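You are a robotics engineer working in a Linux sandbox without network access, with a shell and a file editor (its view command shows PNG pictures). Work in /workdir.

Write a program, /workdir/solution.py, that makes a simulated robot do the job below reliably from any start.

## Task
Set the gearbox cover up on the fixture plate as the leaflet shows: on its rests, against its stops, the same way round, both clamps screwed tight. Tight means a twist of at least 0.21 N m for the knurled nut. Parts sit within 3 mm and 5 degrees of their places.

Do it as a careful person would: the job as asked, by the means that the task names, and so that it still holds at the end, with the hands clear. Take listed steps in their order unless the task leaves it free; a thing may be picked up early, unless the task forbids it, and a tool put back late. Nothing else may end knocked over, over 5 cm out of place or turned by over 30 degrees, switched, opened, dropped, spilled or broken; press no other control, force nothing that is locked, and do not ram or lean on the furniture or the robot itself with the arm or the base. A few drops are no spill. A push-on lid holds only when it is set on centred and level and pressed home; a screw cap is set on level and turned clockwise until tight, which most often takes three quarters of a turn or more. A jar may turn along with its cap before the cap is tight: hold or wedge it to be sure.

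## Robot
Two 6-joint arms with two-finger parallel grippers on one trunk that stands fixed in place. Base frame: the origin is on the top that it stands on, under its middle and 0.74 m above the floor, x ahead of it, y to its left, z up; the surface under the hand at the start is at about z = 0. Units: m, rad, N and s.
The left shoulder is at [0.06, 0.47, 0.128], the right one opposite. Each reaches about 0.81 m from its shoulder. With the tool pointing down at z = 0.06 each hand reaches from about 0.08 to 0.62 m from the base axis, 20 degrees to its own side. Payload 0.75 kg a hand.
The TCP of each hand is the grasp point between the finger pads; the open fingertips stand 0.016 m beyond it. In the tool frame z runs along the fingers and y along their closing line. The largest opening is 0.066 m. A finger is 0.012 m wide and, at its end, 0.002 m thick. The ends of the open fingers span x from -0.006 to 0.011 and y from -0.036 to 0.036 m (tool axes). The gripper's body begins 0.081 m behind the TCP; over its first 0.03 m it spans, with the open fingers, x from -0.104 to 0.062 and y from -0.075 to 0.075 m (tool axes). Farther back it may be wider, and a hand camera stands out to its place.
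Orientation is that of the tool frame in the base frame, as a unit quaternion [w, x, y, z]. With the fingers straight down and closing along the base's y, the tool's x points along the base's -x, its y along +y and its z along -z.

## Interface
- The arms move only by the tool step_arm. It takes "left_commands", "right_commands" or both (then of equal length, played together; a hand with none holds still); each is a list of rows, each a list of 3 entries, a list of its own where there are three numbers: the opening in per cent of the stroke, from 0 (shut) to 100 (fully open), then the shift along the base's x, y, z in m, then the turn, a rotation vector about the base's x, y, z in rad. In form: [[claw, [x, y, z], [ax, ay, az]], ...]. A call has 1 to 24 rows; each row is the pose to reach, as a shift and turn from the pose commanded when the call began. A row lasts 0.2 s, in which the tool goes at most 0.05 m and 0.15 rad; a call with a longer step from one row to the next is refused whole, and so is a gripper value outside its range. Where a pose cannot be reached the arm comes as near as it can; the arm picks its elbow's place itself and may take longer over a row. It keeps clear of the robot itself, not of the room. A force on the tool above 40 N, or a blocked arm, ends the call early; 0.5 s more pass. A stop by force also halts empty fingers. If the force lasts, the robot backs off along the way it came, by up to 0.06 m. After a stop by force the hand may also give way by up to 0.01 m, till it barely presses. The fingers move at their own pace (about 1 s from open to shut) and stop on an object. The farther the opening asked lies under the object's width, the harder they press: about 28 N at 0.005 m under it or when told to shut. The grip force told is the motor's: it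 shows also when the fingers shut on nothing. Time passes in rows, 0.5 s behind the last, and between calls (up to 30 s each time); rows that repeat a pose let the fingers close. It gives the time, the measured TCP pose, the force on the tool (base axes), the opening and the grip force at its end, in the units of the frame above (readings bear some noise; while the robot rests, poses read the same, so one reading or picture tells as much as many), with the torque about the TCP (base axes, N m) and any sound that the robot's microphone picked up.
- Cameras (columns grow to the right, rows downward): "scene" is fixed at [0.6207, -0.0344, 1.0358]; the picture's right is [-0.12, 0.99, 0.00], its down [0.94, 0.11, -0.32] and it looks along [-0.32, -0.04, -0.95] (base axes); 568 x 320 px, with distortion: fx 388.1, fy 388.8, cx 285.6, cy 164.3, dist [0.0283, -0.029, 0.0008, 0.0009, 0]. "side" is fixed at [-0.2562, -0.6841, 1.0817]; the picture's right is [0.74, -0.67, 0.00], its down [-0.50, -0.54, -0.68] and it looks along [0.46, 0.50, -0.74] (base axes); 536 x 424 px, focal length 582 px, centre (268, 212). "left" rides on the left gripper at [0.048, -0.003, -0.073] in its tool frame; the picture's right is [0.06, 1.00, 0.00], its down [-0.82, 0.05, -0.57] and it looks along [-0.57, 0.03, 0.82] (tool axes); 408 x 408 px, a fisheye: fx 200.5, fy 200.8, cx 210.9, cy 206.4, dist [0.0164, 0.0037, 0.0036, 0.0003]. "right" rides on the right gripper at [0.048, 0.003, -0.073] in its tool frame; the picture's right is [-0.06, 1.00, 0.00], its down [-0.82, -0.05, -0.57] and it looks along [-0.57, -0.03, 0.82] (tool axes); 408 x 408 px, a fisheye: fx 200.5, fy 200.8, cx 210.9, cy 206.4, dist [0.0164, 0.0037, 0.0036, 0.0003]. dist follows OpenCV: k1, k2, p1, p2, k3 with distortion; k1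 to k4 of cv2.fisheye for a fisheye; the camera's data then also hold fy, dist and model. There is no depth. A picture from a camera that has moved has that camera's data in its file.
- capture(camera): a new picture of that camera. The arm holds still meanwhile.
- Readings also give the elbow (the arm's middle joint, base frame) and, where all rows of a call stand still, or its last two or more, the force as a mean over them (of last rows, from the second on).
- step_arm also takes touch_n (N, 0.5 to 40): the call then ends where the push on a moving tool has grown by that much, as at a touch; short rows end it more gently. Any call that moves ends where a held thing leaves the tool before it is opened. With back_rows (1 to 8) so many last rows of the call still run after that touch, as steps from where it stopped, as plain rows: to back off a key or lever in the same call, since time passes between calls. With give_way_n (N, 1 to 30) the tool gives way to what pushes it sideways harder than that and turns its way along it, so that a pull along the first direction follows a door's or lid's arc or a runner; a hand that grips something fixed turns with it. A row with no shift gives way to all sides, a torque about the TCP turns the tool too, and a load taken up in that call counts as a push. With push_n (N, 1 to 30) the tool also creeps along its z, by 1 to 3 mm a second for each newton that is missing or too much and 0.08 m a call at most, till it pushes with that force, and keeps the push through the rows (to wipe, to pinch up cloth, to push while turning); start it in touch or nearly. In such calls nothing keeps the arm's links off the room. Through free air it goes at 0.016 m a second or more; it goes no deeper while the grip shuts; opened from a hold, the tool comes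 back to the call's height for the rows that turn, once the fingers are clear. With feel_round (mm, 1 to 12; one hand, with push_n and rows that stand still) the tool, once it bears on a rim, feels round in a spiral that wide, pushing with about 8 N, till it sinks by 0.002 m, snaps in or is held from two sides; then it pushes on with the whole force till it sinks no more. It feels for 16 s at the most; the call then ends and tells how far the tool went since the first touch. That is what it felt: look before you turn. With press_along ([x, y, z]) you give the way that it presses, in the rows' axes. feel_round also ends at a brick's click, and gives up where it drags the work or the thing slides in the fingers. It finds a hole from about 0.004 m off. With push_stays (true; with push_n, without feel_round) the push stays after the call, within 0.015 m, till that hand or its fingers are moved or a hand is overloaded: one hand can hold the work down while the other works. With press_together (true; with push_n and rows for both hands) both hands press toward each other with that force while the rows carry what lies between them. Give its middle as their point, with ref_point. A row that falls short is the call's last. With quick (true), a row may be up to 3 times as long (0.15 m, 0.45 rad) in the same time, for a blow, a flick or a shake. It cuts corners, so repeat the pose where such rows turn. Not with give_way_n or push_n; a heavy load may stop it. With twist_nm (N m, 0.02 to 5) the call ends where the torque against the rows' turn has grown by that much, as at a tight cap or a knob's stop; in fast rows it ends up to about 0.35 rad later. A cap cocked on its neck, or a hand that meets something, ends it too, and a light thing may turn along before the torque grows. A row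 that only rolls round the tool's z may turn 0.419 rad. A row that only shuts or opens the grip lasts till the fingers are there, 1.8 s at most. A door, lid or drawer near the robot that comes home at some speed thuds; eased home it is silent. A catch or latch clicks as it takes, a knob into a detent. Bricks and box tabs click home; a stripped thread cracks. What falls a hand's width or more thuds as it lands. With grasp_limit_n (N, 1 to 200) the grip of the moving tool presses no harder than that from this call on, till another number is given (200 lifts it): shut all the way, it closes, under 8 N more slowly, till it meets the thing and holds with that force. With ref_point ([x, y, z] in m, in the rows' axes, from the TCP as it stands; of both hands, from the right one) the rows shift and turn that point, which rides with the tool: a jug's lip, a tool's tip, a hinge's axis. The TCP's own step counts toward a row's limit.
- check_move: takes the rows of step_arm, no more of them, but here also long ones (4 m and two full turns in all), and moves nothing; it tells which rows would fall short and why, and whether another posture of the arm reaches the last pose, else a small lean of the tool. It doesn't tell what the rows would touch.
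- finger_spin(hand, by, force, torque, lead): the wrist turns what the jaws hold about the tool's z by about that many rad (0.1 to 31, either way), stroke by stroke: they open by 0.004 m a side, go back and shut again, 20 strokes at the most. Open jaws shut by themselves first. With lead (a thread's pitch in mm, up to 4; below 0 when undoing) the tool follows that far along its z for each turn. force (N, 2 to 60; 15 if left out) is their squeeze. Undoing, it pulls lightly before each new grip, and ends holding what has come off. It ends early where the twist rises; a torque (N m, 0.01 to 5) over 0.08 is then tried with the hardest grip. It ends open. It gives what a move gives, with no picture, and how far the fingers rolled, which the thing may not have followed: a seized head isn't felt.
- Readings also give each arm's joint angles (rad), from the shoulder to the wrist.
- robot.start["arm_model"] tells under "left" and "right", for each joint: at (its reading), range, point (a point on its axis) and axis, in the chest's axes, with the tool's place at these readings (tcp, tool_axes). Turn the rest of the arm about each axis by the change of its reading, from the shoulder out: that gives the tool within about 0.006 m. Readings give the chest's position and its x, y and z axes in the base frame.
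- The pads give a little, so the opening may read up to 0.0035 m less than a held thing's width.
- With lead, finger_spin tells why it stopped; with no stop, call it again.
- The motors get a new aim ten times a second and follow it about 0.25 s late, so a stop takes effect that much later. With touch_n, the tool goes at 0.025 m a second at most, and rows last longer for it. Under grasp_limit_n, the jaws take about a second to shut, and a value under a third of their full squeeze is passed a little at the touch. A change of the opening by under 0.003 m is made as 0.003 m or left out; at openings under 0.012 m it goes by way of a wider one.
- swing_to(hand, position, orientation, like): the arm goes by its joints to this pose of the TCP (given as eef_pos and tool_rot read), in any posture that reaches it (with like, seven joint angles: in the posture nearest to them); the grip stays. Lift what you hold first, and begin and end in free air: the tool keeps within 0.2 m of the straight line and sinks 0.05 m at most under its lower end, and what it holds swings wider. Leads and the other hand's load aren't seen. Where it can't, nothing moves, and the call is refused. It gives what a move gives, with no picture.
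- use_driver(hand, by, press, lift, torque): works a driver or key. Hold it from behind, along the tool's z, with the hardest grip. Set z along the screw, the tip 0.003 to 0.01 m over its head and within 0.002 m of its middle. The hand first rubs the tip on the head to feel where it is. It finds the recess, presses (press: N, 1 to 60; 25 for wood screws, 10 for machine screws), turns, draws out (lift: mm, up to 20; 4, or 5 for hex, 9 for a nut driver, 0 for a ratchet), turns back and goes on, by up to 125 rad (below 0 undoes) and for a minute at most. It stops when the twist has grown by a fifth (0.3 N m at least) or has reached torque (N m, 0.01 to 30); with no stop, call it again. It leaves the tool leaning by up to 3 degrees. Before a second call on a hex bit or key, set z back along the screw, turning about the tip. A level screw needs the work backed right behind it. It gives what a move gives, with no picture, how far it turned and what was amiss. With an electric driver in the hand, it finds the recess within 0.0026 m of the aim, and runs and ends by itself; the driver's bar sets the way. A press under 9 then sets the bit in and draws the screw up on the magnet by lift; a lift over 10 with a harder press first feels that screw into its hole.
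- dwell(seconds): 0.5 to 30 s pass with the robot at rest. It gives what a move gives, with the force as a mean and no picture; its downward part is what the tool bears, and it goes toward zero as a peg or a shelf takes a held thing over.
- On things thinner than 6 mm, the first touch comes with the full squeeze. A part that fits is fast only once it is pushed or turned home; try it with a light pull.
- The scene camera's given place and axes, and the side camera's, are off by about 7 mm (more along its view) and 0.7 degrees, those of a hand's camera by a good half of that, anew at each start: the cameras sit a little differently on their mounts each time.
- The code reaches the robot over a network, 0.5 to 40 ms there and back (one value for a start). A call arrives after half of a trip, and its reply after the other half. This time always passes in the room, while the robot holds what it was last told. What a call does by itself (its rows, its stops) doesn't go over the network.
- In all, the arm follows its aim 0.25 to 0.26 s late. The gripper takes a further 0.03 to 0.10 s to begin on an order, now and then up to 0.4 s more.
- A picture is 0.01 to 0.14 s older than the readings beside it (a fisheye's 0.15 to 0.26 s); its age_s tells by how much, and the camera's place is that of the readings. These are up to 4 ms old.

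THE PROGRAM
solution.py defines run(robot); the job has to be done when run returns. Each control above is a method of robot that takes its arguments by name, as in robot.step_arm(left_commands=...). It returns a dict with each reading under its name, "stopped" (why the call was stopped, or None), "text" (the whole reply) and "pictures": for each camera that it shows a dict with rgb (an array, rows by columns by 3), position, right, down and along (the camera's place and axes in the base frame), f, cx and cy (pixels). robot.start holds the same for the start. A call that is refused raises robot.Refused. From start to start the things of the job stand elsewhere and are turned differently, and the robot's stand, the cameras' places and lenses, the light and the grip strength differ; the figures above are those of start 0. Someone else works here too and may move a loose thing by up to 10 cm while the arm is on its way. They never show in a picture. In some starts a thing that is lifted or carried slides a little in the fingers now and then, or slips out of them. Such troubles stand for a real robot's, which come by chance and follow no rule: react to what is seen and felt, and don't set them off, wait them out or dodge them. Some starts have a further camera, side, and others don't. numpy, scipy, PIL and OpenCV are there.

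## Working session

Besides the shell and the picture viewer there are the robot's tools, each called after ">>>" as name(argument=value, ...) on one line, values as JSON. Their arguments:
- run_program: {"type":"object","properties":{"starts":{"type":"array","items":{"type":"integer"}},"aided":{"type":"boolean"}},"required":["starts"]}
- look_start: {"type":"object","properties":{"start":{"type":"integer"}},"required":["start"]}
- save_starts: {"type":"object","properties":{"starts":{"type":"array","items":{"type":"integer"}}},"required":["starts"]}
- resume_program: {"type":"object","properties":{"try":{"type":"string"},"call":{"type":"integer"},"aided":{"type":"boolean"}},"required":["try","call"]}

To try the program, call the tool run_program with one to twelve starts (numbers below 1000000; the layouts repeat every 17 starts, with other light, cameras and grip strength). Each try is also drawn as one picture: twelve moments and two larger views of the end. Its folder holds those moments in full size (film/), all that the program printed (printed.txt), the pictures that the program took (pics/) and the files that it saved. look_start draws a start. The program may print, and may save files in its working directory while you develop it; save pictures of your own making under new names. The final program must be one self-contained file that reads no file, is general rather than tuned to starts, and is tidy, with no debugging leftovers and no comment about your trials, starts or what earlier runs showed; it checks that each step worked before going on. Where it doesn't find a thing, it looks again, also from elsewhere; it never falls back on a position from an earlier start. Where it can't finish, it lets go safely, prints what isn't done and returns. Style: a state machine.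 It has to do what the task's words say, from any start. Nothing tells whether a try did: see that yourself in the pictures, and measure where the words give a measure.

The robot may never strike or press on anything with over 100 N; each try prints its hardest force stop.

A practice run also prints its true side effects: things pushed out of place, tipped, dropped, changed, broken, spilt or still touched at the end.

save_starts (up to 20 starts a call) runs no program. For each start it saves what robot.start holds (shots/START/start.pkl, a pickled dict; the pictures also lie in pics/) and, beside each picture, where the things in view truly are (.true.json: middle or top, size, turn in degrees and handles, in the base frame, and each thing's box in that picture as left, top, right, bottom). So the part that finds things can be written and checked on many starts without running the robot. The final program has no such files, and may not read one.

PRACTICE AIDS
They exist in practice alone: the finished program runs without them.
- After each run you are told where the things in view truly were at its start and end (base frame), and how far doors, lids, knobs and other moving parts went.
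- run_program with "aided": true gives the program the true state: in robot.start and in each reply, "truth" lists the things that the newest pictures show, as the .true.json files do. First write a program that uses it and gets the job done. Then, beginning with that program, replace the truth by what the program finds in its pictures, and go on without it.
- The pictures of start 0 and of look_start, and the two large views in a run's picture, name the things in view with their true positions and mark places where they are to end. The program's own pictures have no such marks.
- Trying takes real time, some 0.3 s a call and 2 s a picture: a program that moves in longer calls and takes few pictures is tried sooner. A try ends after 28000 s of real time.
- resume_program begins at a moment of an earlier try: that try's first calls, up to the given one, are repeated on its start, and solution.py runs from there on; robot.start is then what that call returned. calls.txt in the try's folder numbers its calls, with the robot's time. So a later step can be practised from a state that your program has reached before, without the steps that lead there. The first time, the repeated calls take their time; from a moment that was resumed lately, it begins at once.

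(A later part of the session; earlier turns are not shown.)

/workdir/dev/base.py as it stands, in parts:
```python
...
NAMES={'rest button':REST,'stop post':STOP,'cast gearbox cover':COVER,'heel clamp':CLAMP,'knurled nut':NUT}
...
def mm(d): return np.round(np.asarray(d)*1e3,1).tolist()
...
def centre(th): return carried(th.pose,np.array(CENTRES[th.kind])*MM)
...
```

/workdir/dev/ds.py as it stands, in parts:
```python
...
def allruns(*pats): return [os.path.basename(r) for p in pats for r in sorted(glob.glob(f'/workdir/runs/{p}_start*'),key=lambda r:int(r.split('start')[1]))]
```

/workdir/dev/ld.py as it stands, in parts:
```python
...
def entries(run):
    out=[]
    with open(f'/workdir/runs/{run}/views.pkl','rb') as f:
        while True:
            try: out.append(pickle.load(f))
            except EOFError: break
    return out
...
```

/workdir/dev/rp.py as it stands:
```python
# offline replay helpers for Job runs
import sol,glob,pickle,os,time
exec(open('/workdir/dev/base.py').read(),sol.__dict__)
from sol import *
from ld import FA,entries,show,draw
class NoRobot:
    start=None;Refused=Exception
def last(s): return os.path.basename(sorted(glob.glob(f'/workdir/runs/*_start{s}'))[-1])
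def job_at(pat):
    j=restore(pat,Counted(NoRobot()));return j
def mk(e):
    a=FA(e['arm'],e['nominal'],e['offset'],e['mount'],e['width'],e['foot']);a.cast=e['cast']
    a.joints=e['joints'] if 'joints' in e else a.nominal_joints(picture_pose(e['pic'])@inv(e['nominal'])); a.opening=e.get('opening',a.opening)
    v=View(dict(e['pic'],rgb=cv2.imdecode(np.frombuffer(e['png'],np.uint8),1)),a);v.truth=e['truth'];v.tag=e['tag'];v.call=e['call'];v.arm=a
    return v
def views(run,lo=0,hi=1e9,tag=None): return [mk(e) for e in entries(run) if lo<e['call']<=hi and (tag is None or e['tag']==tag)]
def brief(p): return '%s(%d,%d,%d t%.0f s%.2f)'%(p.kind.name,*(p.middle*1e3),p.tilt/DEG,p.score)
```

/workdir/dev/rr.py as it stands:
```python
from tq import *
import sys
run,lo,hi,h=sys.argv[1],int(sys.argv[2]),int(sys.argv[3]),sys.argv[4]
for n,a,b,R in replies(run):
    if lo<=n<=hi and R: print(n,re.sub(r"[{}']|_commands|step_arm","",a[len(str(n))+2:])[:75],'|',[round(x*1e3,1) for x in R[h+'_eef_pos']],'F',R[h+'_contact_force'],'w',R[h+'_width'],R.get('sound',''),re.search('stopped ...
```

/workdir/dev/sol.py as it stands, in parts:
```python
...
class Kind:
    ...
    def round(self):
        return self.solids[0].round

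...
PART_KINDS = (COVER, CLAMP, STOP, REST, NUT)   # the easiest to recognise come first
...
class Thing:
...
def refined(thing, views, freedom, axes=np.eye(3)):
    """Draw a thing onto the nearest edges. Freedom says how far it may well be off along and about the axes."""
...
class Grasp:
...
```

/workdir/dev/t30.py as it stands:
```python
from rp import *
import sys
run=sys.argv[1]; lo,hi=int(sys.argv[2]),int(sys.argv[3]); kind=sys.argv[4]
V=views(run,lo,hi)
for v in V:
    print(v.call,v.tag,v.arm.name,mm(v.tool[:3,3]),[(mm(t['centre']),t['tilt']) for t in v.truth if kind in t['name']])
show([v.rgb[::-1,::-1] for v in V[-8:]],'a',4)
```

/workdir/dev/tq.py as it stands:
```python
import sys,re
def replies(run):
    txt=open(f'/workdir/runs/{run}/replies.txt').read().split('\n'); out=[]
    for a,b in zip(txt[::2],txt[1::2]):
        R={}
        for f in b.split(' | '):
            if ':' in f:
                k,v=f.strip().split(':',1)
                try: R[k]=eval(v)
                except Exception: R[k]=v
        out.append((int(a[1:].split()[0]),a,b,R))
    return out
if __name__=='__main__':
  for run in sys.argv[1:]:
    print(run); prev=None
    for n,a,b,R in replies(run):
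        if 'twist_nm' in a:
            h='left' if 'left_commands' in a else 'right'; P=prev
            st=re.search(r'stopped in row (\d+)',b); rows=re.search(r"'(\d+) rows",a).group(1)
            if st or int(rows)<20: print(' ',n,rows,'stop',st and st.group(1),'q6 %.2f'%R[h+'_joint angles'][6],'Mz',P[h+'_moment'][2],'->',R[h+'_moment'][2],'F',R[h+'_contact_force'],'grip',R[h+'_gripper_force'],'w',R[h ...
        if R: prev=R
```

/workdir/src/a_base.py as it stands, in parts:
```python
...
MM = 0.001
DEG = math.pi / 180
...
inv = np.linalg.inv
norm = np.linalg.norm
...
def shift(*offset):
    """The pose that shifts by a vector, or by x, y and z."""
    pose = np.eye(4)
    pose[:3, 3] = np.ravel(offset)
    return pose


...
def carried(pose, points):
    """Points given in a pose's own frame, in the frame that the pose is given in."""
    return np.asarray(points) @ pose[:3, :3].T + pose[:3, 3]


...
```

View /workdir/v/a.png

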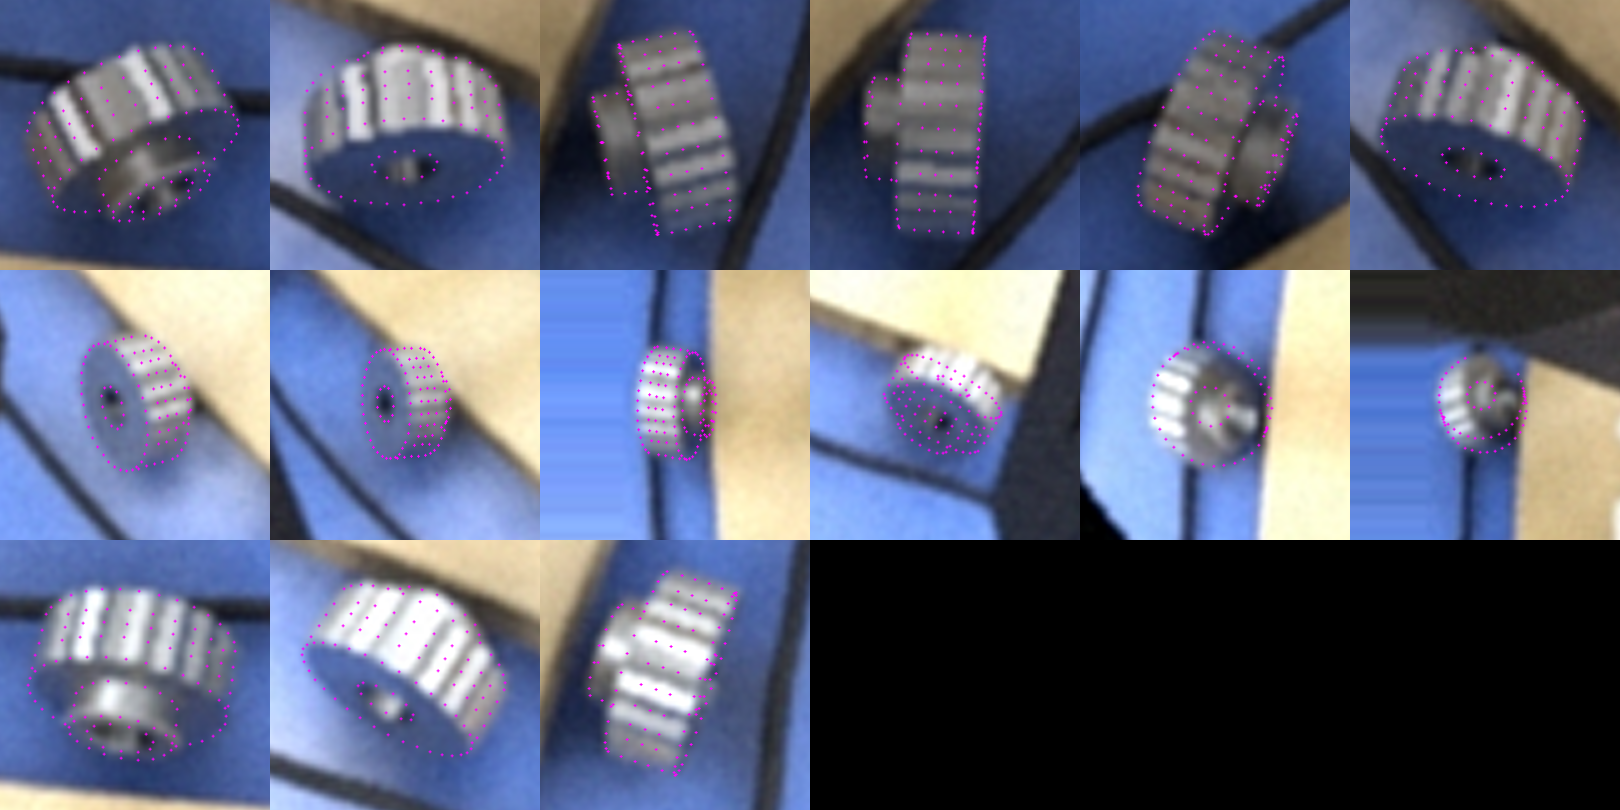

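```bash
cd /workdir && grep -n -A22 "^#556 INSPECT" runs/026_start6/log.txt | cut -c1-170; cd dev; python rr.py 026_start6 578 592 right | cut -c1-210; python t30.py 026_start6 562 598 nut
```

```text
274:#556 INSPECT 3s cpu t=1328 nut at B3 <- nut(364,-339,22 t0 s0.74) R0>R0 site 0.0 err[-0.5, 0.7, -0.4] t0/0
275-    #566+1 grip right 42 -> 42.0 
276-    #567+1 settle [0.3, 0.1, -0.4, -0.1, 0.4, -0.2]
277-    #568+5 settle [1.1, -0.1, 0.6, 0.2, -0.1, -0.3]
278-    #573+1 grip right 0 -> 26.6 
279-    #575 in hand [-1.2, -0.3, 10.4] change [0.0, -0.3, 0.0, 0.0, 0.0, -0.0] err[-0.8, 0.6, -0.4] t0/0
280-#563 PICK 0s cpu t=1348 
281-#576 CARRY 0s cpu t=1348 nut at B3 <- nut(364,-339,22 t0 s0.74) R0>R0 site 0.0
282-    #577+1 settle [-1.0, 0.3, 1.7, 0.2, -0.1, -0.2]
283-    #579 in hand [-1.2, -0.3, 7.4] change [0.0, -0.0, -2.9, -0.0, 0.0, 0.0] err[-1.8, -1.5, 3.7] t0/1
284-    #579 plate [0.1, 0.0, 0.0]
285-    #579+6 settle [-0.3, -0.5, -0.4, -0.3, 0.1, -0.0]
286-    #585+1 lower aim 6 at [1.9, 4.2, 17.0, 1.6, -1.1, -0.2] F [7.5, 8.9, 17.6]
287-    #586+2 feel_round 
288-    #588+1 lower aim 2 at [0.6, 1.0, 10.7, 0.5, -0.5, 0.3] F [2.7, 3.6, 19.5]
289-    #590+1 grip right 42 -> 41.7 
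290-#576 PUT 0s cpu t=1382 
291-    #592+1 grip right 66 -> 65.8 
292-    #594 plate [0.3, 0.1, -0.2]
293-    #594 in place False 0.20 [-2.3, 2.9, 0.0] tilt 0.0 
294-    #598 in place False 0.15 [-0.4, 2.2, -0.0] tilt 0.0 
295-#592 CHECK SETBACK 1s cpu t=1390 
296-    #600 plate [-0.1, 0.2, 0.2]
578  right: 2 rows claw 0 to [-1.6, 0.1, 17.0, 1.5, -1.2, -0.5] | [318.6, -99.1, 136.4] F [-0.8, -2.4, -5.4] w 0.0252  
580  right: 3 rows claw 0 to [-1.5, -1.1, -38.0, -2.1, 1.5, -0.1] | [317.5, -98.5, 120.8] F [2.6, 3.2, 9.7] w 0.0252  
581  right: 2 rows claw 0 to [1.5, 2.1, 23.0, 2.2, -1.6, 0.0] | [317.4, -98.5, 123.9] F [1.1, -0.3, -4.4] w 0.0252  
582  right: 2 rows claw 0 to [-1.5, -2.3, -5.1, -0.4, 0.3, -0.0] | [316.9, -99.0, 121.3] F [8.6, 11.9, 0.9] w 0.0252  
583  right: 2 rows claw 0 to [4.2, 1.2, 4.0, 0.6, -0.5, -0.3] | [318.4, -98.3, 122.9] F [-2.7, -1.9, -5.5] w 0.0252  
584  right: 2 rows claw 0 to [-3.8, -0.9, -3.4, -0.5, 0.4, 0.3] | [317.8, -97.3, 122.7] F [7.8, 10.7, 1.3] w 0.0252  
585  right: 2 rows claw 0 to [1.2, -2.3, -0.4, -0.3, 0.2, -0.3] | [318.0, -98.2, 122.4] F [7.1, 10.8, 0.8] w 0.0252  
586  right: 11 rows claw 0 to [-0.9, 2.1, -35.0, -1.6, 1.1, 0.1] | [319.7, -94.5, 114.6] F [7.5, 8.9, 17.6] w 0.0249  
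587  right: 3 rows claw 0 to [0.0, 0.0, 0.0, 0.0, 0.0, 0.0], push_n: 7, feel_ro | [319.8, -94.3, 111.6] F [4.6, 4.5, 5.7] w 0.0249  stopped in row 3 (right hand): it sank and bears again, or is held fro
588 swing_to hand: right, position: [0.3198118336399874, -0.09289789017981312,  | [319.8, -94.4, 111.6] F [6.0, 7.2, 5.2] w 0.0249  
589  right: 7 rows claw 0 to [0.1, -1.1, -21.1, -0.4, 1.1, 0.9] | [320.4, -93.3, 108.6] F [2.7, 3.6, 19.5] w 0.0246  
590 swing_to hand: right, position: [0.32046019866580805, -0.09183435536721897, | [320.6, -93.4, 108.4] F [3.4, 3.1, 2.3] w 0.0246  
591  right: 3 rows claw 64 to [0.2, -0.1, -0.2, -0.0, -0.0, -0.0] | [320.2, -93.2, 108.3] F [4.5, 6.2, 1.2] w 0.0417  
592  right: 6 rows claw 64 to [0.3, -1.4, 40.1, 1.0, -0.7, 0.2] | [319.7, -94.5, 134.8] F [-0.8, 0.4, -5.6] w 0.0417  
563 INSPECT right [381.3, -342.6, 78.5] [([322.0, -280.0, 20.0], 0), ([353.0, -344.0, 20.0], 0)]
566 PICK right [365.5, -339.3, 64.9] [([322.0, -280.0, 20.0], 0), ([353.0, -344.0, 20.0], 0)]
575 PICK right [363.3, -339.7, 32.4] [([322.0, -280.0, 20.0], 0), ([353.0, -344.0, 20.0], 0)]
579 PUT right [321.4, -80.4, 131.7] [([322.0, -280.0, 20.0], 0), ([317.0, -81.0, 118.0], 1)]
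594 CHECK right [322.1, -75.3, 131.0] [([322.0, -280.0, 20.0], 0), ([317.0, -78.0, 98.0], 36)]
596 CHECK right [314.8, -93.6, 148.9] [([322.0, -280.0, 20.0], 0), ([317.0, -78.0, 98.0], 36)]
598 CHECK right [336.5, -82.4, 146.4] [([322.0, -280.0, 20.0], 0), ([317.0, -78.0, 98.0], 36)]
```

View /workdir/v/a.png

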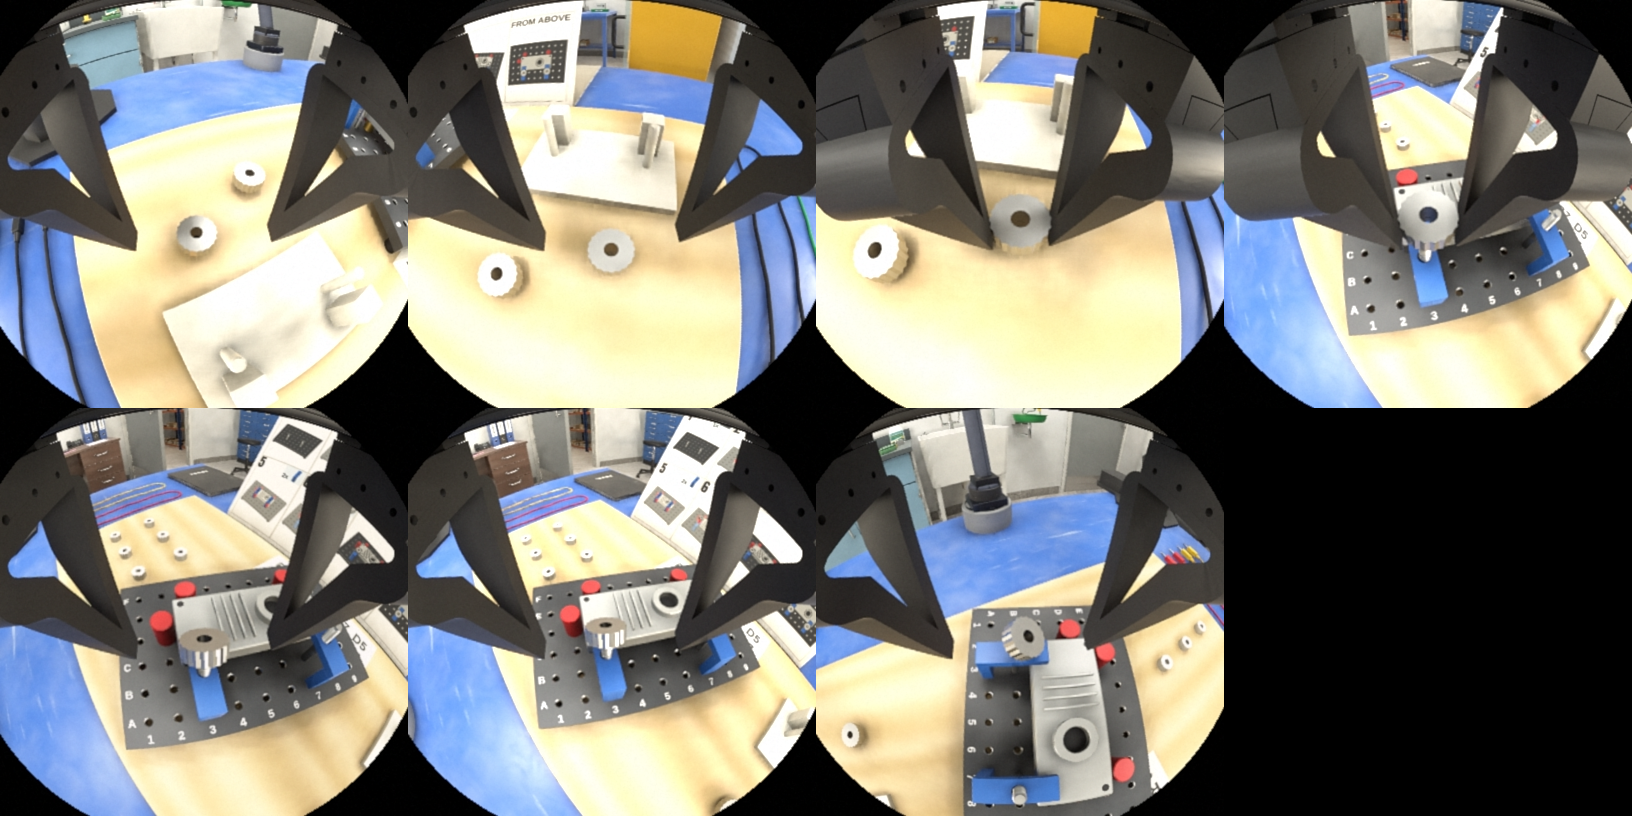

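```bash
cd /workdir/dev && cat > t48.py <<'EOF'
from ds import *
import re
# in-hand views: free fit in the pads' plane at PICK and at the next in-hand view
out=[]
for run in allruns('021','024','026'):
    E=entries(run); log=open(f'/workdir/runs/{run}/log.txt').read()
    calls=[int(x) for x in re.findall(r'#(\d+) in hand',log)]
    C=sorted((int(os.path.basename(f).split('_')[1]),os.path.basename(f)[8:-4],f.split('runs/')[1]) for f in glob.glob(f'/workdir/runs/{run}/cp_*_PUT.pkl'))
    for c,_,f in C:
        j=job_at(f); prev=[x for x in calls if x<=c]; nxt=[x for x in calls if x>c]
        if not prev or not nxt or nxt[0]-c>14 or c-prev[-1]>5: continue
        es=[[e for e in E if e['call']==x][0] for x in (prev[-1],nxt[0])]
        if es[0]['arm']!=es[1]['arm'] or not hasattr(j,'frame'): continue
        out.append(dict(run=run,es=es,kind=j.load.kind.name,grasp=j.load.grasp.pose,width=j.load.grasp.width,frame=j.frame))
pickle.dump(out,open('pairs.pkl','wb')); print(len(out))
EOF
python t48.py; cat > t49.py <<'EOF'
from ds import *
D=pickle.load(open('pairs.pkl','rb')); import collections; S=collections.defaultdict(list)
for d in D:
    k=[k for k in PART_KINDS if k.name==d['kind']][0]; res=[];tr=[];sc=[]
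    for e in d['es']:
        v=mk(e); p=Thing(k,v.tool@inv(d['grasp'])); R=v.tool[:3,:3]
        fits=[refined(Thing(k,shift(R@np.array([x,0,z])*MM)@p.pose),[v],np.r_[2*MM,.3*MM,2*MM,.02*DEG,1*DEG,.02*DEG],R) for x,z in((0,0),(2,0),(-2,0),(0,3))]
        f=max(fits,key=lambda f:f.score); res.append(R.T@(f.middle-p.middle)); sc.append(round(float(f.score),2))
        T=[carried(d['frame'],t['centre']) for t in e['truth'] if NAMES.get(t['name']) is k]
        tr.append(R.T@(min(T,key=lambda t:norm(t-centre(p)))-centre(p)) if T else np.full(3,np.nan))
    ch=res[1]-res[0]; S[k.name].append(np.r_[res[0],ch,tr[1]-tr[0]]*1e3)
    if norm(ch)>1.0*MM: print(d['run'][2:],d['es'][1]['call'],k.name,'slant %.0f'%(Grasp(d['grasp'],0).slant/DEG),'first',mm(res[0]),'chg',mm(ch),'true chg',mm(tr[1]-tr[0]),sc,'w',[round(e['width']*1e3,1) for e in d['es']])
for k,s in S.items(): s=np.array(s); print(k,len(s),np.nanmedian(s,0),1.48*np.nanmedian(abs(s-np.nanmedian(s,0)),0))
EOF
python t49.py
```

```text
335
1_start1 128 rest slant 0 first [-1.0, -0.0, 1.1] chg [0.1, -0.0, 1.3] true chg [-1.5, 1.1, 0.1] [0.72, 0.73] w [14.5, 14.5]
1_start1 159 rest slant 1 first [-0.0, 0.0, 0.1] chg [-1.2, -0.0, 1.1] true chg [-0.7, 0.1, -0.1] [0.82, 0.77] w [14.2, 14.5]
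1_start1 251 stop slant 0 first [0.9, -0.1, -1.0] chg [-1.4, 0.1, 1.2] true chg [-1.2, 0.6, -0.0] [0.75, 0.86] w [17.5, 17.5]
1_start1 361 stop slant 8 first [-0.6, -0.0, 1.7] chg [0.6, 0.0, -1.4] true chg [-0.7, -0.4, -0.5] [0.76, 0.91] w [17.5, 17.5]
1_start1 399 cover slant 16 first [-0.2, 0.0, -0.7] chg [-0.9, -0.0, 0.8] true chg [-0.9, -0.4, 0.6] [0.74, 0.66] w [54.5, 54.5]
1_start1 465 clamp slant 0 first [0.6, 0.0, -0.5] chg [-0.5, -0.0, 1.9] true chg [0.5, 1.0, 0.4] [0.83, 0.81] w [16.8, 16.8]
1_start2 96 rest slant 0 first [-1.0, 0.0, 2.3] chg [1.5, -0.0, -2.0] true chg [-1.5, 0.2, 0.5] [0.69, 0.64] w [14.6, 14.6]
1_start2 165 rest slant 0 first [1.1, -0.0, -1.2] chg [-1.7, 0.1, 2.1] true chg [-0.6, -0.2, 0.6] [0.82, 0.75] w [14.6, 14.6]
1_start2 245 stop slant 0 first [-0.8, 0.0, 2.4] chg [0.4, -0.0, -2.1] true chg [-0.9, -0.2, -0.3] [0.78, 0.87] w [17.7, 17.7]
1_start2 392 stop slant 0 first [-0.4, -0.1, 2.1] chg [0.2, 0.1, -1.9] true chg [-0.7, 0.6, -0.0] [0.7, 0.73] w [17.7, 17.7]
1_start2 644 nut slant 45 first [0.6, 0.0, -0.8] chg [-1.0, -0.0, 3.2] true chg [0.3, -0.6, 3.2] [0.65, 0.63] w [25.1, 25.1]
1_start7 162 rest slant 0 first [-1.2, 0.1, 1.2] chg [0.5, -0.1, 1.5] true chg [-0.5, -0.5, 1.0] [0.79, 0.7] w [14.5, 14.5]
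1_start7 229 stop slant 8 first [-0.3, 0.0, 0.2] chg [0.6, 0.0, -0.9] true chg [-2.3, 1.4, -0.2] [0.75, 0.79] w [17.5, 17.5]
1_start7 303 stop slant 8 first [0.2, 0.0, -0.3] chg [-0.6, -0.0, 1.0] true chg [0.2, -0.3, 0.2] [0.84, 0.9] w [17.5, 17.5]
1_start7 429 clamp slant 0 first [0.1, 0.0, -0.5] chg [-0.0, -0.0, 1.9] true chg [0.6, 0.4, 0.3] [0.82, 0.79] w [16.8, 16.8]
1_start15 133 rest slant 0 first [-1.0, -0.0, 2.3] chg [0.0, 0.1, -1.7] true chg [-2.1, 0.0, 0.4] [0.6, 0.8] w [14.5, 14.5]
1_start15 161 rest slant 0 first [0.2, 0.0, -0.5] chg [-1.1, -0.0, 1.3] true chg [-0.4, 0.2, -0.1] [0.72, 0.72] w [14.5, 14.5]
1_start15 212 rest slant 0 first [0.2, 0.0, -0.2] chg [-1.3, 0.0, 2.3] true chg [1.2, -0.8, 0.6] [0.65, 0.7] w [14.5, 14.5]
4_start0 94 rest slant 15 first [-0.7, -0.0, 0.8] chg [-0.1, -0.0, 1.2] true chg [0.2, 0.9, 0.3] [0.65, 0.69] w [14.5, 14.5]
4_start0 124 rest slant 0 first [-0.6, 0.0, 0.4] chg [-0.0, -0.1, 2.6] true chg [-1.0, 0.3, 2.1] [0.68, 0.8] w [14.5, 14.5]
4_start0 155 rest slant 0 first [1.1, -0.0, -0.9] chg [-1.8, 0.0, 1.7] true chg [-0.8, -0.6, 0.0] [0.82, 0.71] w [14.5, 14.5]
4_start0 205 rest slant 0 first [0.1, 0.1, 0.5] chg [1.3, -0.1, -1.1] true chg [-0.8, 0.2, -0.7] [0.85, 0.67] w [14.5, 14.5]
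4_start3 144 rest slant 0 first [-0.6, 0.0, 1.8] chg [-0.6, 0.0, 1.0] true chg [-1.1, -0.3, -0.4] [0.83, 0.76] w [14.7, 14.7]
4_start3 198 rest slant 0 first [-1.4, -0.0, 2.7] chg [0.5, 0.1, -1.3] true chg [-0.1, -0.1, -0.4] [0.81, 0.71] w [14.7, 14.7]
4_start3 284 stop slant 0 first [-1.3, -0.1, -0.1] chg [1.4, 0.1, 3.4] true chg [-0.3, 0.4, 0.0] [0.62, 0.75] w [17.4, 17.4]
4_start3 398 clamp slant 0 first [-0.0, -0.0, -0.1] chg [0.0, 0.0, 2.2] true chg [0.1, -0.2, -0.1] [0.82, 0.75] w [16.8, 16.8]
4_start3 432 clamp slant 0 first [-0.2, -0.0, 2.2] chg [0.2, -0.0, -1.2] true chg [0.8, -0.3, -0.4] [0.82, 0.79] w [16.8, 16.8]
4_start3 620 nut slant 45 first [0.3, -0.0, -1.4] chg [-1.3, 0.0, 3.2] true chg [-1.0, 0.3, 0.2] [0.72, 0.82] w [24.9, 24.9]
4_start4 93 rest slant 8 first [-0.1, -0.0, 0.3] chg [-0.5, 0.0, 2.3] true chg [0.1, 0.2, 1.9] [0.66, 0.72] w [14.4, 14.4]
4_start4 126 rest slant 0 first [-1.0, 0.0, 1.6] chg [0.3, 0.0, -1.0] true chg [-0.9, -0.1, -0.4] [0.65, 0.8] w [14.4, 14.4]
4_start4 160 rest slant 8 first [0.0, 0.0, -0.1] chg [-0.7, -0.0, 0.9] true chg [0.2, -0.5, -0.1] [0.74, 0.7] w [14.4, 14.4]
4_start4 244 stop slant 0 first [-0.6, 0.1, 2.1] chg [0.6, -0.1, -2.4] true chg [-0.1, -0.2, -0.3] [0.77, 0.84] w [17.5, 17.5]
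4_start5 96 rest slant 8 first [-0.9, 0.1, 2.1] chg [1.8, -0.1, -2.6] true chg [-3.8, 1.2, 0.4] [0.63, 0.71] w [14.7, 14.7]
4_start5 126 rest slant 0 first [-1.2, 0.1, 2.0] chg [0.5, -0.0, -1.5] true chg [-3.7, 0.1, -0.1] [0.74, 0.76] w [14.7, 14.7]
4_start5 159 rest slant 0 first [-0.2, 0.0, 0.2] chg [-0.9, -0.0, 1.7] true chg [-1.0, 0.3, -0.5] [0.84, 0.79] w [14.7, 14.7]
4_start5 197 rest slant 8 first [-0.1, 0.0, 0.1] chg [0.7, 0.1, 3.4] true chg [-4.0, -0.3, 4.1] [0.74, 0.81] w [14.7, 14.7]
4_start5 230 stop slant 0 first [-0.7, 0.1, 1.7] chg [0.6, -0.0, -1.9] true chg [-4.5, 1.7, 0.3] [0.79, 0.78] w [17.6, 17.6]
4_start5 260 stop slant 0 first [-0.5, -0.0, 0.6] chg [0.2, 0.1, 1.4] true chg [-5.6, 0.6, 0.3] [0.75, 0.88] w [17.6, 17.6]
4_start5 417 clamp slant 0 first [0.4, -0.0, -0.2] chg [-0.8, -0.0, 1.4] true chg [1.3, -1.1, 0.1] [0.84, 0.8] w [17.0, 17.0]
4_start6 156 rest slant 7 first [0.5, 0.0, -0.4] chg [-1.0, -0.0, 1.1] true chg [-1.9, -0.1, 0.8] [0.83, 0.79] w [14.6, 14.6]
4_start6 208 rest slant 0 first [-1.1, 0.0, 2.3] chg [0.8, 0.1, -2.0] true chg [-0.0, -0.2, 0.9] [0.68, 0.76] w [14.6, 14.6]
4_start6 369 stop slant 8 first [-0.6, -0.0, 0.7] chg [0.0, -0.0, 1.7] true chg [1.9, 2.4, 1.4] [0.86, 0.78] w [17.6, 17.6]
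4_start6 463 clamp slant 0 first [-0.5, -0.0, 0.2] chg [0.6, -0.1, 1.1] true chg [0.2, 0.1, -0.2] [0.83, 0.8] w [16.8, 16.8]
4_start6 567 clamp slant 0 first [-0.3, -0.0, 0.2] chg [0.3, -0.0, 1.4] true chg [1.3, 0.4, -0.7] [0.82, 0.79] w [16.8, 16.8]
4_start8 155 rest slant 0 first [0.7, -0.0, 3.2] chg [-0.8, -0.0, -3.4] true chg [-1.1, -0.8, 0.0] [0.06, 0.56] w [14.8, 14.8]
4_start8 191 rest slant 8 first [-1.1, 0.0, 2.4] chg [1.0, -0.1, -2.0] true chg [-1.5, 0.5, 0.1] [0.69, 0.76] w [14.8, 14.8]
4_start8 286 stop slant 9 first [-0.7, 0.0, 1.2] chg [0.3, -0.0, -1.1] true chg [-0.7, -0.4, 0.1] [0.69, 0.74] w [17.6, 17.6]
4_start8 383 clamp slant 0 first [-0.3, 0.0, 2.1] chg [0.3, 0.0, -1.2] true chg [-0.4, 0.6, 0.1] [0.82, 0.8] w [16.9, 16.9]
4_start8 615 nut slant 45 first [0.2, 0.0, -0.5] chg [-0.8, -0.0, 2.0] true chg [-1.0, -0.3, 1.3] [0.85, 0.84] w [25.0, 25.0]
4_start8 634 nut slant 0 first [-0.1, -0.0, -0.8] chg [-1.0, 0.0, 2.5] true chg [0.0, -0.1, 1.1] [0.67, 0.65] w [25.0, 25.0]
4_start9 93 rest slant 0 first [-0.8, -0.0, 2.8] chg [0.6, -0.0, -1.8] true chg [-1.5, 0.3, -0.3] [0.74, 0.75] w [14.6, 14.6]
4_start9 331 stop slant 0 first [0.5, -0.0, -0.6] chg [-0.9, 0.0, 0.8] true chg [-2.0, -0.1, -0.7] [0.75, 0.75] w [17.5, 17.5]
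4_start9 437 clamp slant 0 first [0.2, 0.0, -0.0] chg [-0.2, -0.0, 1.7] true chg [-0.5, -0.4, 0.5] [0.83, 0.77] w [16.8, 16.8]
4_start9 472 clamp slant 0 first [-0.3, -0.0, 2.2] chg [0.0, 0.0, -1.0] true chg [-0.1, 0.9, -0.2] [0.82, 0.77] w [16.8, 16.8]
4_start9 506 nut slant 1 first [-0.5, 0.0, 0.4] chg [-0.3, -0.0, 1.3] true chg [0.6, 0.1, 1.2] [0.65, 0.78] w [24.9, 24.9]
4_start9 722 nut slant 0 first [-0.6, -0.0, 1.3] chg [0.4, -0.0, -1.1] true chg [-0.7, -0.8, 0.5] [0.65, 0.59] w [25.1, 25.1]
4_start10 95 rest slant 16 first [-0.0, -0.0, 0.3] chg [-0.8, 0.0, 2.3] true chg [0.1, 0.1, 0.6] [0.75, 0.94] w [14.5, 14.5]
4_start10 180 rest slant 1 first [-1.2, -0.0, 2.3] chg [0.0, 0.0, -1.3] true chg [-0.9, -0.3, 1.2] [0.65, 0.72] w [14.5, 14.5]
4_start10 382 cover slant 16 first [0.3, -0.0, -0.3] chg [-0.5, 0.0, 3.0] true chg [-3.8, -2.6, -11.5] [0.53, 0.1] w [54.5, 55.9]
4_start11 174 rest slant 0 first [-0.9, -0.0, 1.0] chg [0.1, -0.0, 1.8] true chg [-0.7, 0.3, 0.4] [0.82, 0.78] w [14.7, 14.7]
4_start12 247 rest slant 0 first [-0.4, 0.0, 0.4] chg [-0.8, -0.1, 0.8] true chg [0.3, -0.7, 1.0] [0.64, 0.78] w [14.7, 14.7]
4_start13 164 rest slant 0 first [0.2, -0.0, 0.1] chg [-1.0, 0.1, 2.1] true chg [-3.5, -0.8, -0.8] [0.71, 0.69] w [14.4, 14.4]
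4_start13 221 rest slant 0 first [-1.5, 0.0, 2.3] chg [0.3, -0.2, -1.2] true chg [-2.0, 0.8, -0.6] [0.62, 0.8] w [14.6, 14.4]
4_start13 247 rest slant 0 first [0.6, 0.0, -0.9] chg [-1.4, -0.0, 3.1] true chg [0.7, 0.0, -0.1] [0.83, 0.8] w [14.4, 14.4]
4_start13 392 stop slant 16 first [-0.8, 0.0, 1.4] chg [0.6, -0.1, -1.0] true chg [-0.1, -0.4, -0.9] [0.79, 0.9] w [17.6, 17.6]
4_start14 128 rest slant 0 first [-0.1, 0.0, 0.1] chg [-0.6, 0.0, 0.9] true chg [0.6, -1.3, -0.3] [0.69, 0.73] w [14.6, 14.6]
4_start14 157 rest slant 0 first [-0.9, -0.0, 2.4] chg [1.7, 0.1, -1.8] true chg [-2.7, -0.5, -0.2] [0.74, 0.69] w [14.4, 14.6]
4_start14 355 stop slant 0 first [-0.7, 0.0, 1.5] chg [0.4, -0.0, -1.3] true chg [0.1, -0.3, -0.3] [0.72, 0.81] w [17.6, 17.6]
4_start14 398 stop slant 8 first [-0.7, 0.1, 1.8] chg [0.6, -0.1, -2.1] true chg [-0.2, -0.4, 1.4] [0.71, 0.77] w [17.6, 17.6]
4_start14 561 clamp slant 0 first [0.2, 0.0, -0.1] chg [-0.4, 0.0, 1.1] true chg [-0.0, -0.6, -0.3] [0.83, 0.82] w [16.8, 16.8]
4_start14 741 nut slant 16 first [-0.2, 0.0, 0.4] chg [-0.3, 0.0, 1.1] true chg [0.7, -0.4, 0.3] [0.7, 0.76] w [24.8, 24.8]
6_start0 91 rest slant 16 first [-1.0, -0.0, 2.1] chg [1.1, 0.0, -1.9] true chg [0.5, 0.7, -0.6] [0.65, 0.73] w [14.5, 14.5]
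6_start0 210 rest slant 0 first [-1.1, -0.0, 3.2] chg [1.2, 0.1, -3.2] true chg [0.2, 0.5, -0.1] [0.8, 0.66] w [14.5, 14.5]
6_start0 239 stop slant 8 first [-0.8, -0.1, 1.9] chg [0.3, -0.0, -1.0] true chg [-0.6, 0.6, 0.4] [0.8, 0.87] w [17.7, 17.7]
6_start0 278 stop slant 0 first [0.9, 0.1, -1.0] chg [-0.6, -0.1, 2.9] true chg [-0.0, 0.5, 1.6] [0.79, 0.87] w [17.7, 17.4]
6_start0 339 stop slant 0 first [-0.3, 0.0, 0.0] chg [-0.1, -0.2, 1.7] true chg [-0.5, -0.1, -0.1] [0.69, 0.78] w [17.4, 17.4]
6_start0 618 nut slant 45 first [-0.9, -0.0, 1.2] chg [0.5, 0.0, -1.7] true chg [-0.3, 0.4, 1.4] [0.73, 0.8] w [24.9, 24.9]
6_start5 133 rest slant 0 first [-0.9, 0.1, 1.7] chg [0.4, 0.0, -1.2] true chg [-4.4, 0.9, -1.4] [0.74, 0.76] w [14.7, 14.7]
6_start5 236 stop slant 0 first [-0.6, -0.0, 1.2] chg [2.2, 0.1, -1.5] true chg [-2.8, 1.4, 0.9] [0.76, 0.81] w [17.6, 17.6]
6_start5 271 stop slant 1 first [-0.7, 0.0, 0.9] chg [0.2, 0.1, 1.1] true chg [-5.6, 0.1, -0.6] [0.76, 0.86] w [17.6, 17.6]
6_start5 456 nut slant 0 first [-1.0, -0.0, 1.5] chg [0.5, 0.0, -1.1] true chg [3.8, -1.5, 1.4] [0.57, 0.64] w [25.6, 25.3]
6_start6 97 rest slant 16 first [-1.0, 0.0, 2.1] chg [0.6, 0.1, -1.6] true chg [-1.9, 2.2, 0.3] [0.63, 0.71] w [14.6, 14.6]
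6_start6 173 rest slant 16 first [-0.9, 0.1, 1.7] chg [0.9, -0.0, -1.5] true chg [-3.0, -0.9, 0.2] [0.7, 0.81] w [14.6, 14.6]
6_start6 206 stop slant 8 first [-0.7, 0.0, 1.7] chg [0.4, 0.0, -1.8] true chg [-4.1, 0.2, -0.0] [0.69, 0.78] w [17.6, 17.6]
6_start6 424 stop slant 8 first [-0.7, -0.0, 1.6] chg [1.0, -0.0, 0.3] true chg [1.1, 1.7, 3.2] [0.8, 0.77] w [17.6, 17.4]
6_start6 579 nut slant 0 first [-0.6, -0.0, 1.7] chg [-1.4, -0.0, -1.7] true chg [-1.6, -0.0, 1.2] [0.66, 0.66] w [26.6, 25.2]
6_start10 185 rest slant 0 first [0.8, -0.0, -0.7] chg [-1.5, -0.0, 3.1] true chg [0.6, -0.3, -0.5] [0.78, 0.73] w [14.5, 14.5]
6_start10 238 rest slant 0 first [1.3, -0.1, -0.5] chg [-1.9, 0.1, 1.1] true chg [-0.1, -0.9, -0.3] [0.58, 0.7] w [14.5, 14.5]
6_start10 269 stop slant 8 first [-0.7, 0.0, 1.2] chg [0.3, 0.0, -1.0] true chg [-0.9, 1.1, 1.5] [0.75, 0.86] w [17.5, 17.5]
6_start10 696 nut slant 0 first [0.4, -0.0, -1.0] chg [-0.7, -0.0, 0.9] true chg [0.2, 0.0, 0.8] [0.7, 0.73] w [24.8, 24.8]
6_start10 917 nut slant 45 first [0.0, -0.0, -0.6] chg [0.6, 0.1, -1.0] true chg [-0.6, 0.9, 2.0] [0.72, 0.84] w [25.1, 25.1]
6_start10 943 nut slant 0 first [0.4, -0.0, -0.7] chg [-0.5, -0.0, 0.9] true chg [-0.5, 0.5, 0.7] [0.73, 0.66] w [24.8, 24.8]
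6_start12 121 rest slant 1 first [-0.7, -0.0, 2.3] chg [-0.6, 0.0, -1.0] true chg [-0.9, -1.4, -0.3] [0.84, 0.62] w [14.7, 14.7]
6_start12 182 rest slant 0 first [0.7, 0.0, -0.8] chg [-1.5, 0.0, 2.1] true chg [0.2, -0.5, 0.6] [0.8, 0.78] w [14.4, 14.7]
6_start12 232 rest slant 0 first [-1.0, 0.0, 1.9] chg [0.1, 0.1, -1.2] true chg [-0.8, -0.8, 0.1] [0.67, 0.64] w [14.7, 14.7]
6_start12 445 cover slant 0 first [-0.2, 0.0, -0.7] chg [-0.1, 0.0, 5.7] true chg [-1.0, -1.5, 5.1] [0.69, 0.81] w [54.7, 54.7]
6_start12 568 nut slant 0 first [0.0, 0.0, -0.4] chg [-1.0, -0.0, 0.1] true chg [-0.5, 0.8, 0.0] [0.66, 0.68] w [25.6, 25.0]
6_start16 157 rest slant 0 first [-0.1, -0.0, 0.1] chg [-0.3, 0.1, 2.5] true chg [-0.6, 0.8, 0.9] [0.67, 0.6] w [14.5, 14.5]
6_start19 134 rest slant 0 first [-0.2, 0.0, 0.2] chg [-0.9, 0.0, 1.9] true chg [-0.1, -0.1, 0.5] [0.7, 0.7] w [14.5, 14.5]
6_start19 165 rest slant 0 first [0.3, -0.0, -0.1] chg [-1.6, 0.0, 2.5] true chg [-0.2, 0.9, 0.3] [0.78, 0.73] w [14.5, 14.5]
6_start19 287 stop slant 7 first [-0.4, -0.0, 1.8] chg [1.0, 0.1, -1.6] true chg [-0.5, -0.2, -0.1] [0.69, 0.81] w [17.5, 17.5]
6_start24 95 rest slant 16 first [-1.3, 0.0, 2.2] chg [1.5, 0.0, 1.0] true chg [-0.7, -0.7, 2.5] [0.73, 0.67] w [14.4, 14.4]
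6_start24 126 rest slant 0 first [-0.6, 0.0, 0.8] chg [-0.6, 0.1, 1.3] true chg [-1.2, 0.3, 0.2] [0.7, 0.79] w [14.4, 14.4]
6_start24 156 rest slant 0 first [-1.0, 0.0, 2.5] chg [-0.4, 0.0, -1.4] true chg [-0.4, -0.4, -0.3] [0.78, 0.63] w [14.4, 14.4]
6_start24 213 rest slant 0 first [0.3, -0.1, 2.6] chg [-1.2, 0.2, -1.1] true chg [-0.2, 0.4, 0.8] [0.61, 0.74] w [14.4, 14.4]
6_start24 283 stop slant 8 first [-0.9, -0.0, 2.2] chg [0.2, 0.1, -1.5] true chg [-1.1, -0.3, 0.1] [0.7, 0.79] w [17.5, 17.5]
6_start24 317 stop slant 0 first [0.5, -0.0, -0.6] chg [-0.6, 0.0, 2.6] true chg [-1.9, 0.7, 0.5] [0.78, 0.77] w [17.5, 17.5]
6_start24 469 clamp slant 0 first [0.0, 0.0, -0.2] chg [-0.0, -0.1, 1.9] true chg [0.8, -0.6, 0.3] [0.83, 0.77] w [16.7, 16.7]
6_start24 495 nut slant 0 first [-0.7, -0.1, 1.6] chg [0.7, 0.1, -1.7] true chg [1.1, -0.2, 0.3] [0.64, 0.73] w [26.6, 26.6]
6_start24 603 nut slant 0 first [-0.9, -0.0, 1.6] chg [0.8, 0.0, -1.7] true chg [0.5, 0.5, 0.7] [0.66, 0.72] w [26.6, 26.6]
6_start26 147 rest slant 0 first [-1.2, 0.1, 2.1] chg [0.5, -0.0, -1.0] true chg [-0.3, 1.5, -0.4] [0.65, 0.68] w [14.6, 14.6]
6_start26 224 rest slant 0 first [-0.8, 0.0, 1.9] chg [-0.1, -0.0, -1.3] true chg [-0.1, -0.1, -0.2] [0.82, 0.64] w [14.8, 14.6]
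6_start26 297 stop slant 7 first [0.7, -0.0, -0.7] chg [-1.4, 0.0, 2.7] true chg [-0.2, 1.7, -0.6] [0.79, 0.89] w [17.7, 17.7]
6_start26 722 nut slant 0 first [0.2, -0.0, -0.5] chg [-0.6, -0.0, 1.6] true chg [-0.2, -0.0, 1.2] [0.68, 0.64] w [26.8, 26.8]
6_start28 169 rest slant 0 first [0.5, -0.0, -0.7] chg [-1.2, -0.0, 1.6] true chg [-1.0, -0.6, -0.1] [0.8, 0.79] w [14.4, 14.4]
6_start28 220 rest slant 0 first [-0.0, 0.0, -0.1] chg [-1.2, -0.1, 2.5] true chg [0.7, 0.0, 0.3] [0.64, 0.75] w [14.4, 14.4]
6_start28 251 stop slant 0 first [0.9, 0.1, -0.9] chg [-1.8, -0.1, 3.3] true chg [-0.3, 0.7, 0.3] [0.78, 0.83] w [17.5, 17.5]
6_start28 349 stop slant 0 first [0.7, 0.1, -1.1] chg [-1.5, -0.1, 3.2] true chg [-0.5, -0.0, 0.1] [0.88, 0.83] w [17.5, 17.5]
6_start28 413 clamp slant 0 first [-0.2, -0.0, 2.1] chg [-0.0, -0.0, -1.2] true chg [0.8, 0.1, -0.2] [0.85, 0.8] w [16.8, 16.8]
6_start31 217 rest slant 0 first [-0.7, -0.1, 2.9] chg [0.8, 0.2, -1.7] true chg [-0.2, 0.5, -0.5] [0.85, 0.69] w [14.7, 14.7]
6_start31 250 stop slant 8 first [0.0, 0.0, -0.1] chg [-1.0, 0.0, 1.4] true chg [0.8, 0.9, 0.8] [0.81, 0.83] w [17.7, 17.7]
6_start31 282 stop slant 1 first [-0.7, -0.0, 1.2] chg [0.1, -0.0, 1.2] true chg [0.8, 0.3, -0.0] [0.73, 0.87] w [17.7, 17.7]
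6_start31 316 stop slant 1 first [-0.4, 0.0, 0.4] chg [0.8, 0.1, -1.2] true chg [-0.9, 0.0, -0.5] [0.76, 0.76] w [17.7, 17.7]
6_start31 417 clamp slant 0 first [-0.3, -0.0, 2.5] chg [0.1, 0.0, -1.1] true chg [-0.7, -0.1, -0.3] [0.8, 0.76] w [16.8, 16.8]
6_start35 127 rest slant 0 first [-1.1, -0.1, 1.0] chg [-0.0, 0.0, 1.3] true chg [-0.7, 1.1, 0.2] [0.7, 0.74] w [14.7, 14.7]
6_start35 159 rest slant 0 first [0.0, 0.0, -0.1] chg [-1.0, 0.1, 0.9] true chg [-0.6, -0.2, 0.1] [0.76, 0.69] w [14.7, 14.7]
6_start35 248 stop slant 0 first [-0.3, -0.0, 0.4] chg [0.4, 0.1, 2.6] true chg [0.2, 0.8, 4.5] [0.79, 0.85] w [17.4, 17.7]
6_start35 279 stop slant 7 first [0.7, -0.0, -0.7] chg [-1.4, -0.0, 2.3] true chg [0.1, -0.3, 0.9] [0.77, 0.87] w [17.4, 17.4]
6_start35 319 stop slant 8 first [-0.6, -0.1, 1.9] chg [0.5, 0.1, -2.0] true chg [0.3, 0.4, 0.0] [0.73, 0.87] w [17.4, 17.4]
6_start35 390 clamp slant 0 first [-0.4, -0.0, 0.2] chg [0.5, -0.0, 2.1] true chg [0.6, -0.0, 0.7] [0.85, 0.79] w [16.8, 16.8]
rest 110 [-0.77  0.01  0.9  -0.01  0.    0.09 -0.69 -0.01  0.04] [0.46 0.04 1.45 0.55 0.05 1.43 0.99 0.62 0.57]
stop 85 [-0.54  0.    0.81  0.09  0.02 -0.13 -0.36  0.03  0.07] [0.27 0.05 1.   0.36 0.07 0.98 0.76 0.66 0.55]
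cover 36 [ 0.    0.01 -0.42 -0.08  0.01  0.06 -0.31 -0.09  0.2 ] [0.14 0.02 0.38 0.27 0.03 0.33 0.92 0.97 0.76]
clamp 49 [-0.2  -0.    0.1   0.11  0.   -0.2   0.24  0.08 -0.05] [0.25 0.03 0.81 0.23 0.02 0.46 0.65 0.57 0.47]
nut 55 [-0.23 -0.    0.05 -0.07 -0.01 -0.03  0.14  0.26  0.8 ] [0.51 0.02 0.62 0.39 0.02 0.59 0.62 0.54 0.48]
```

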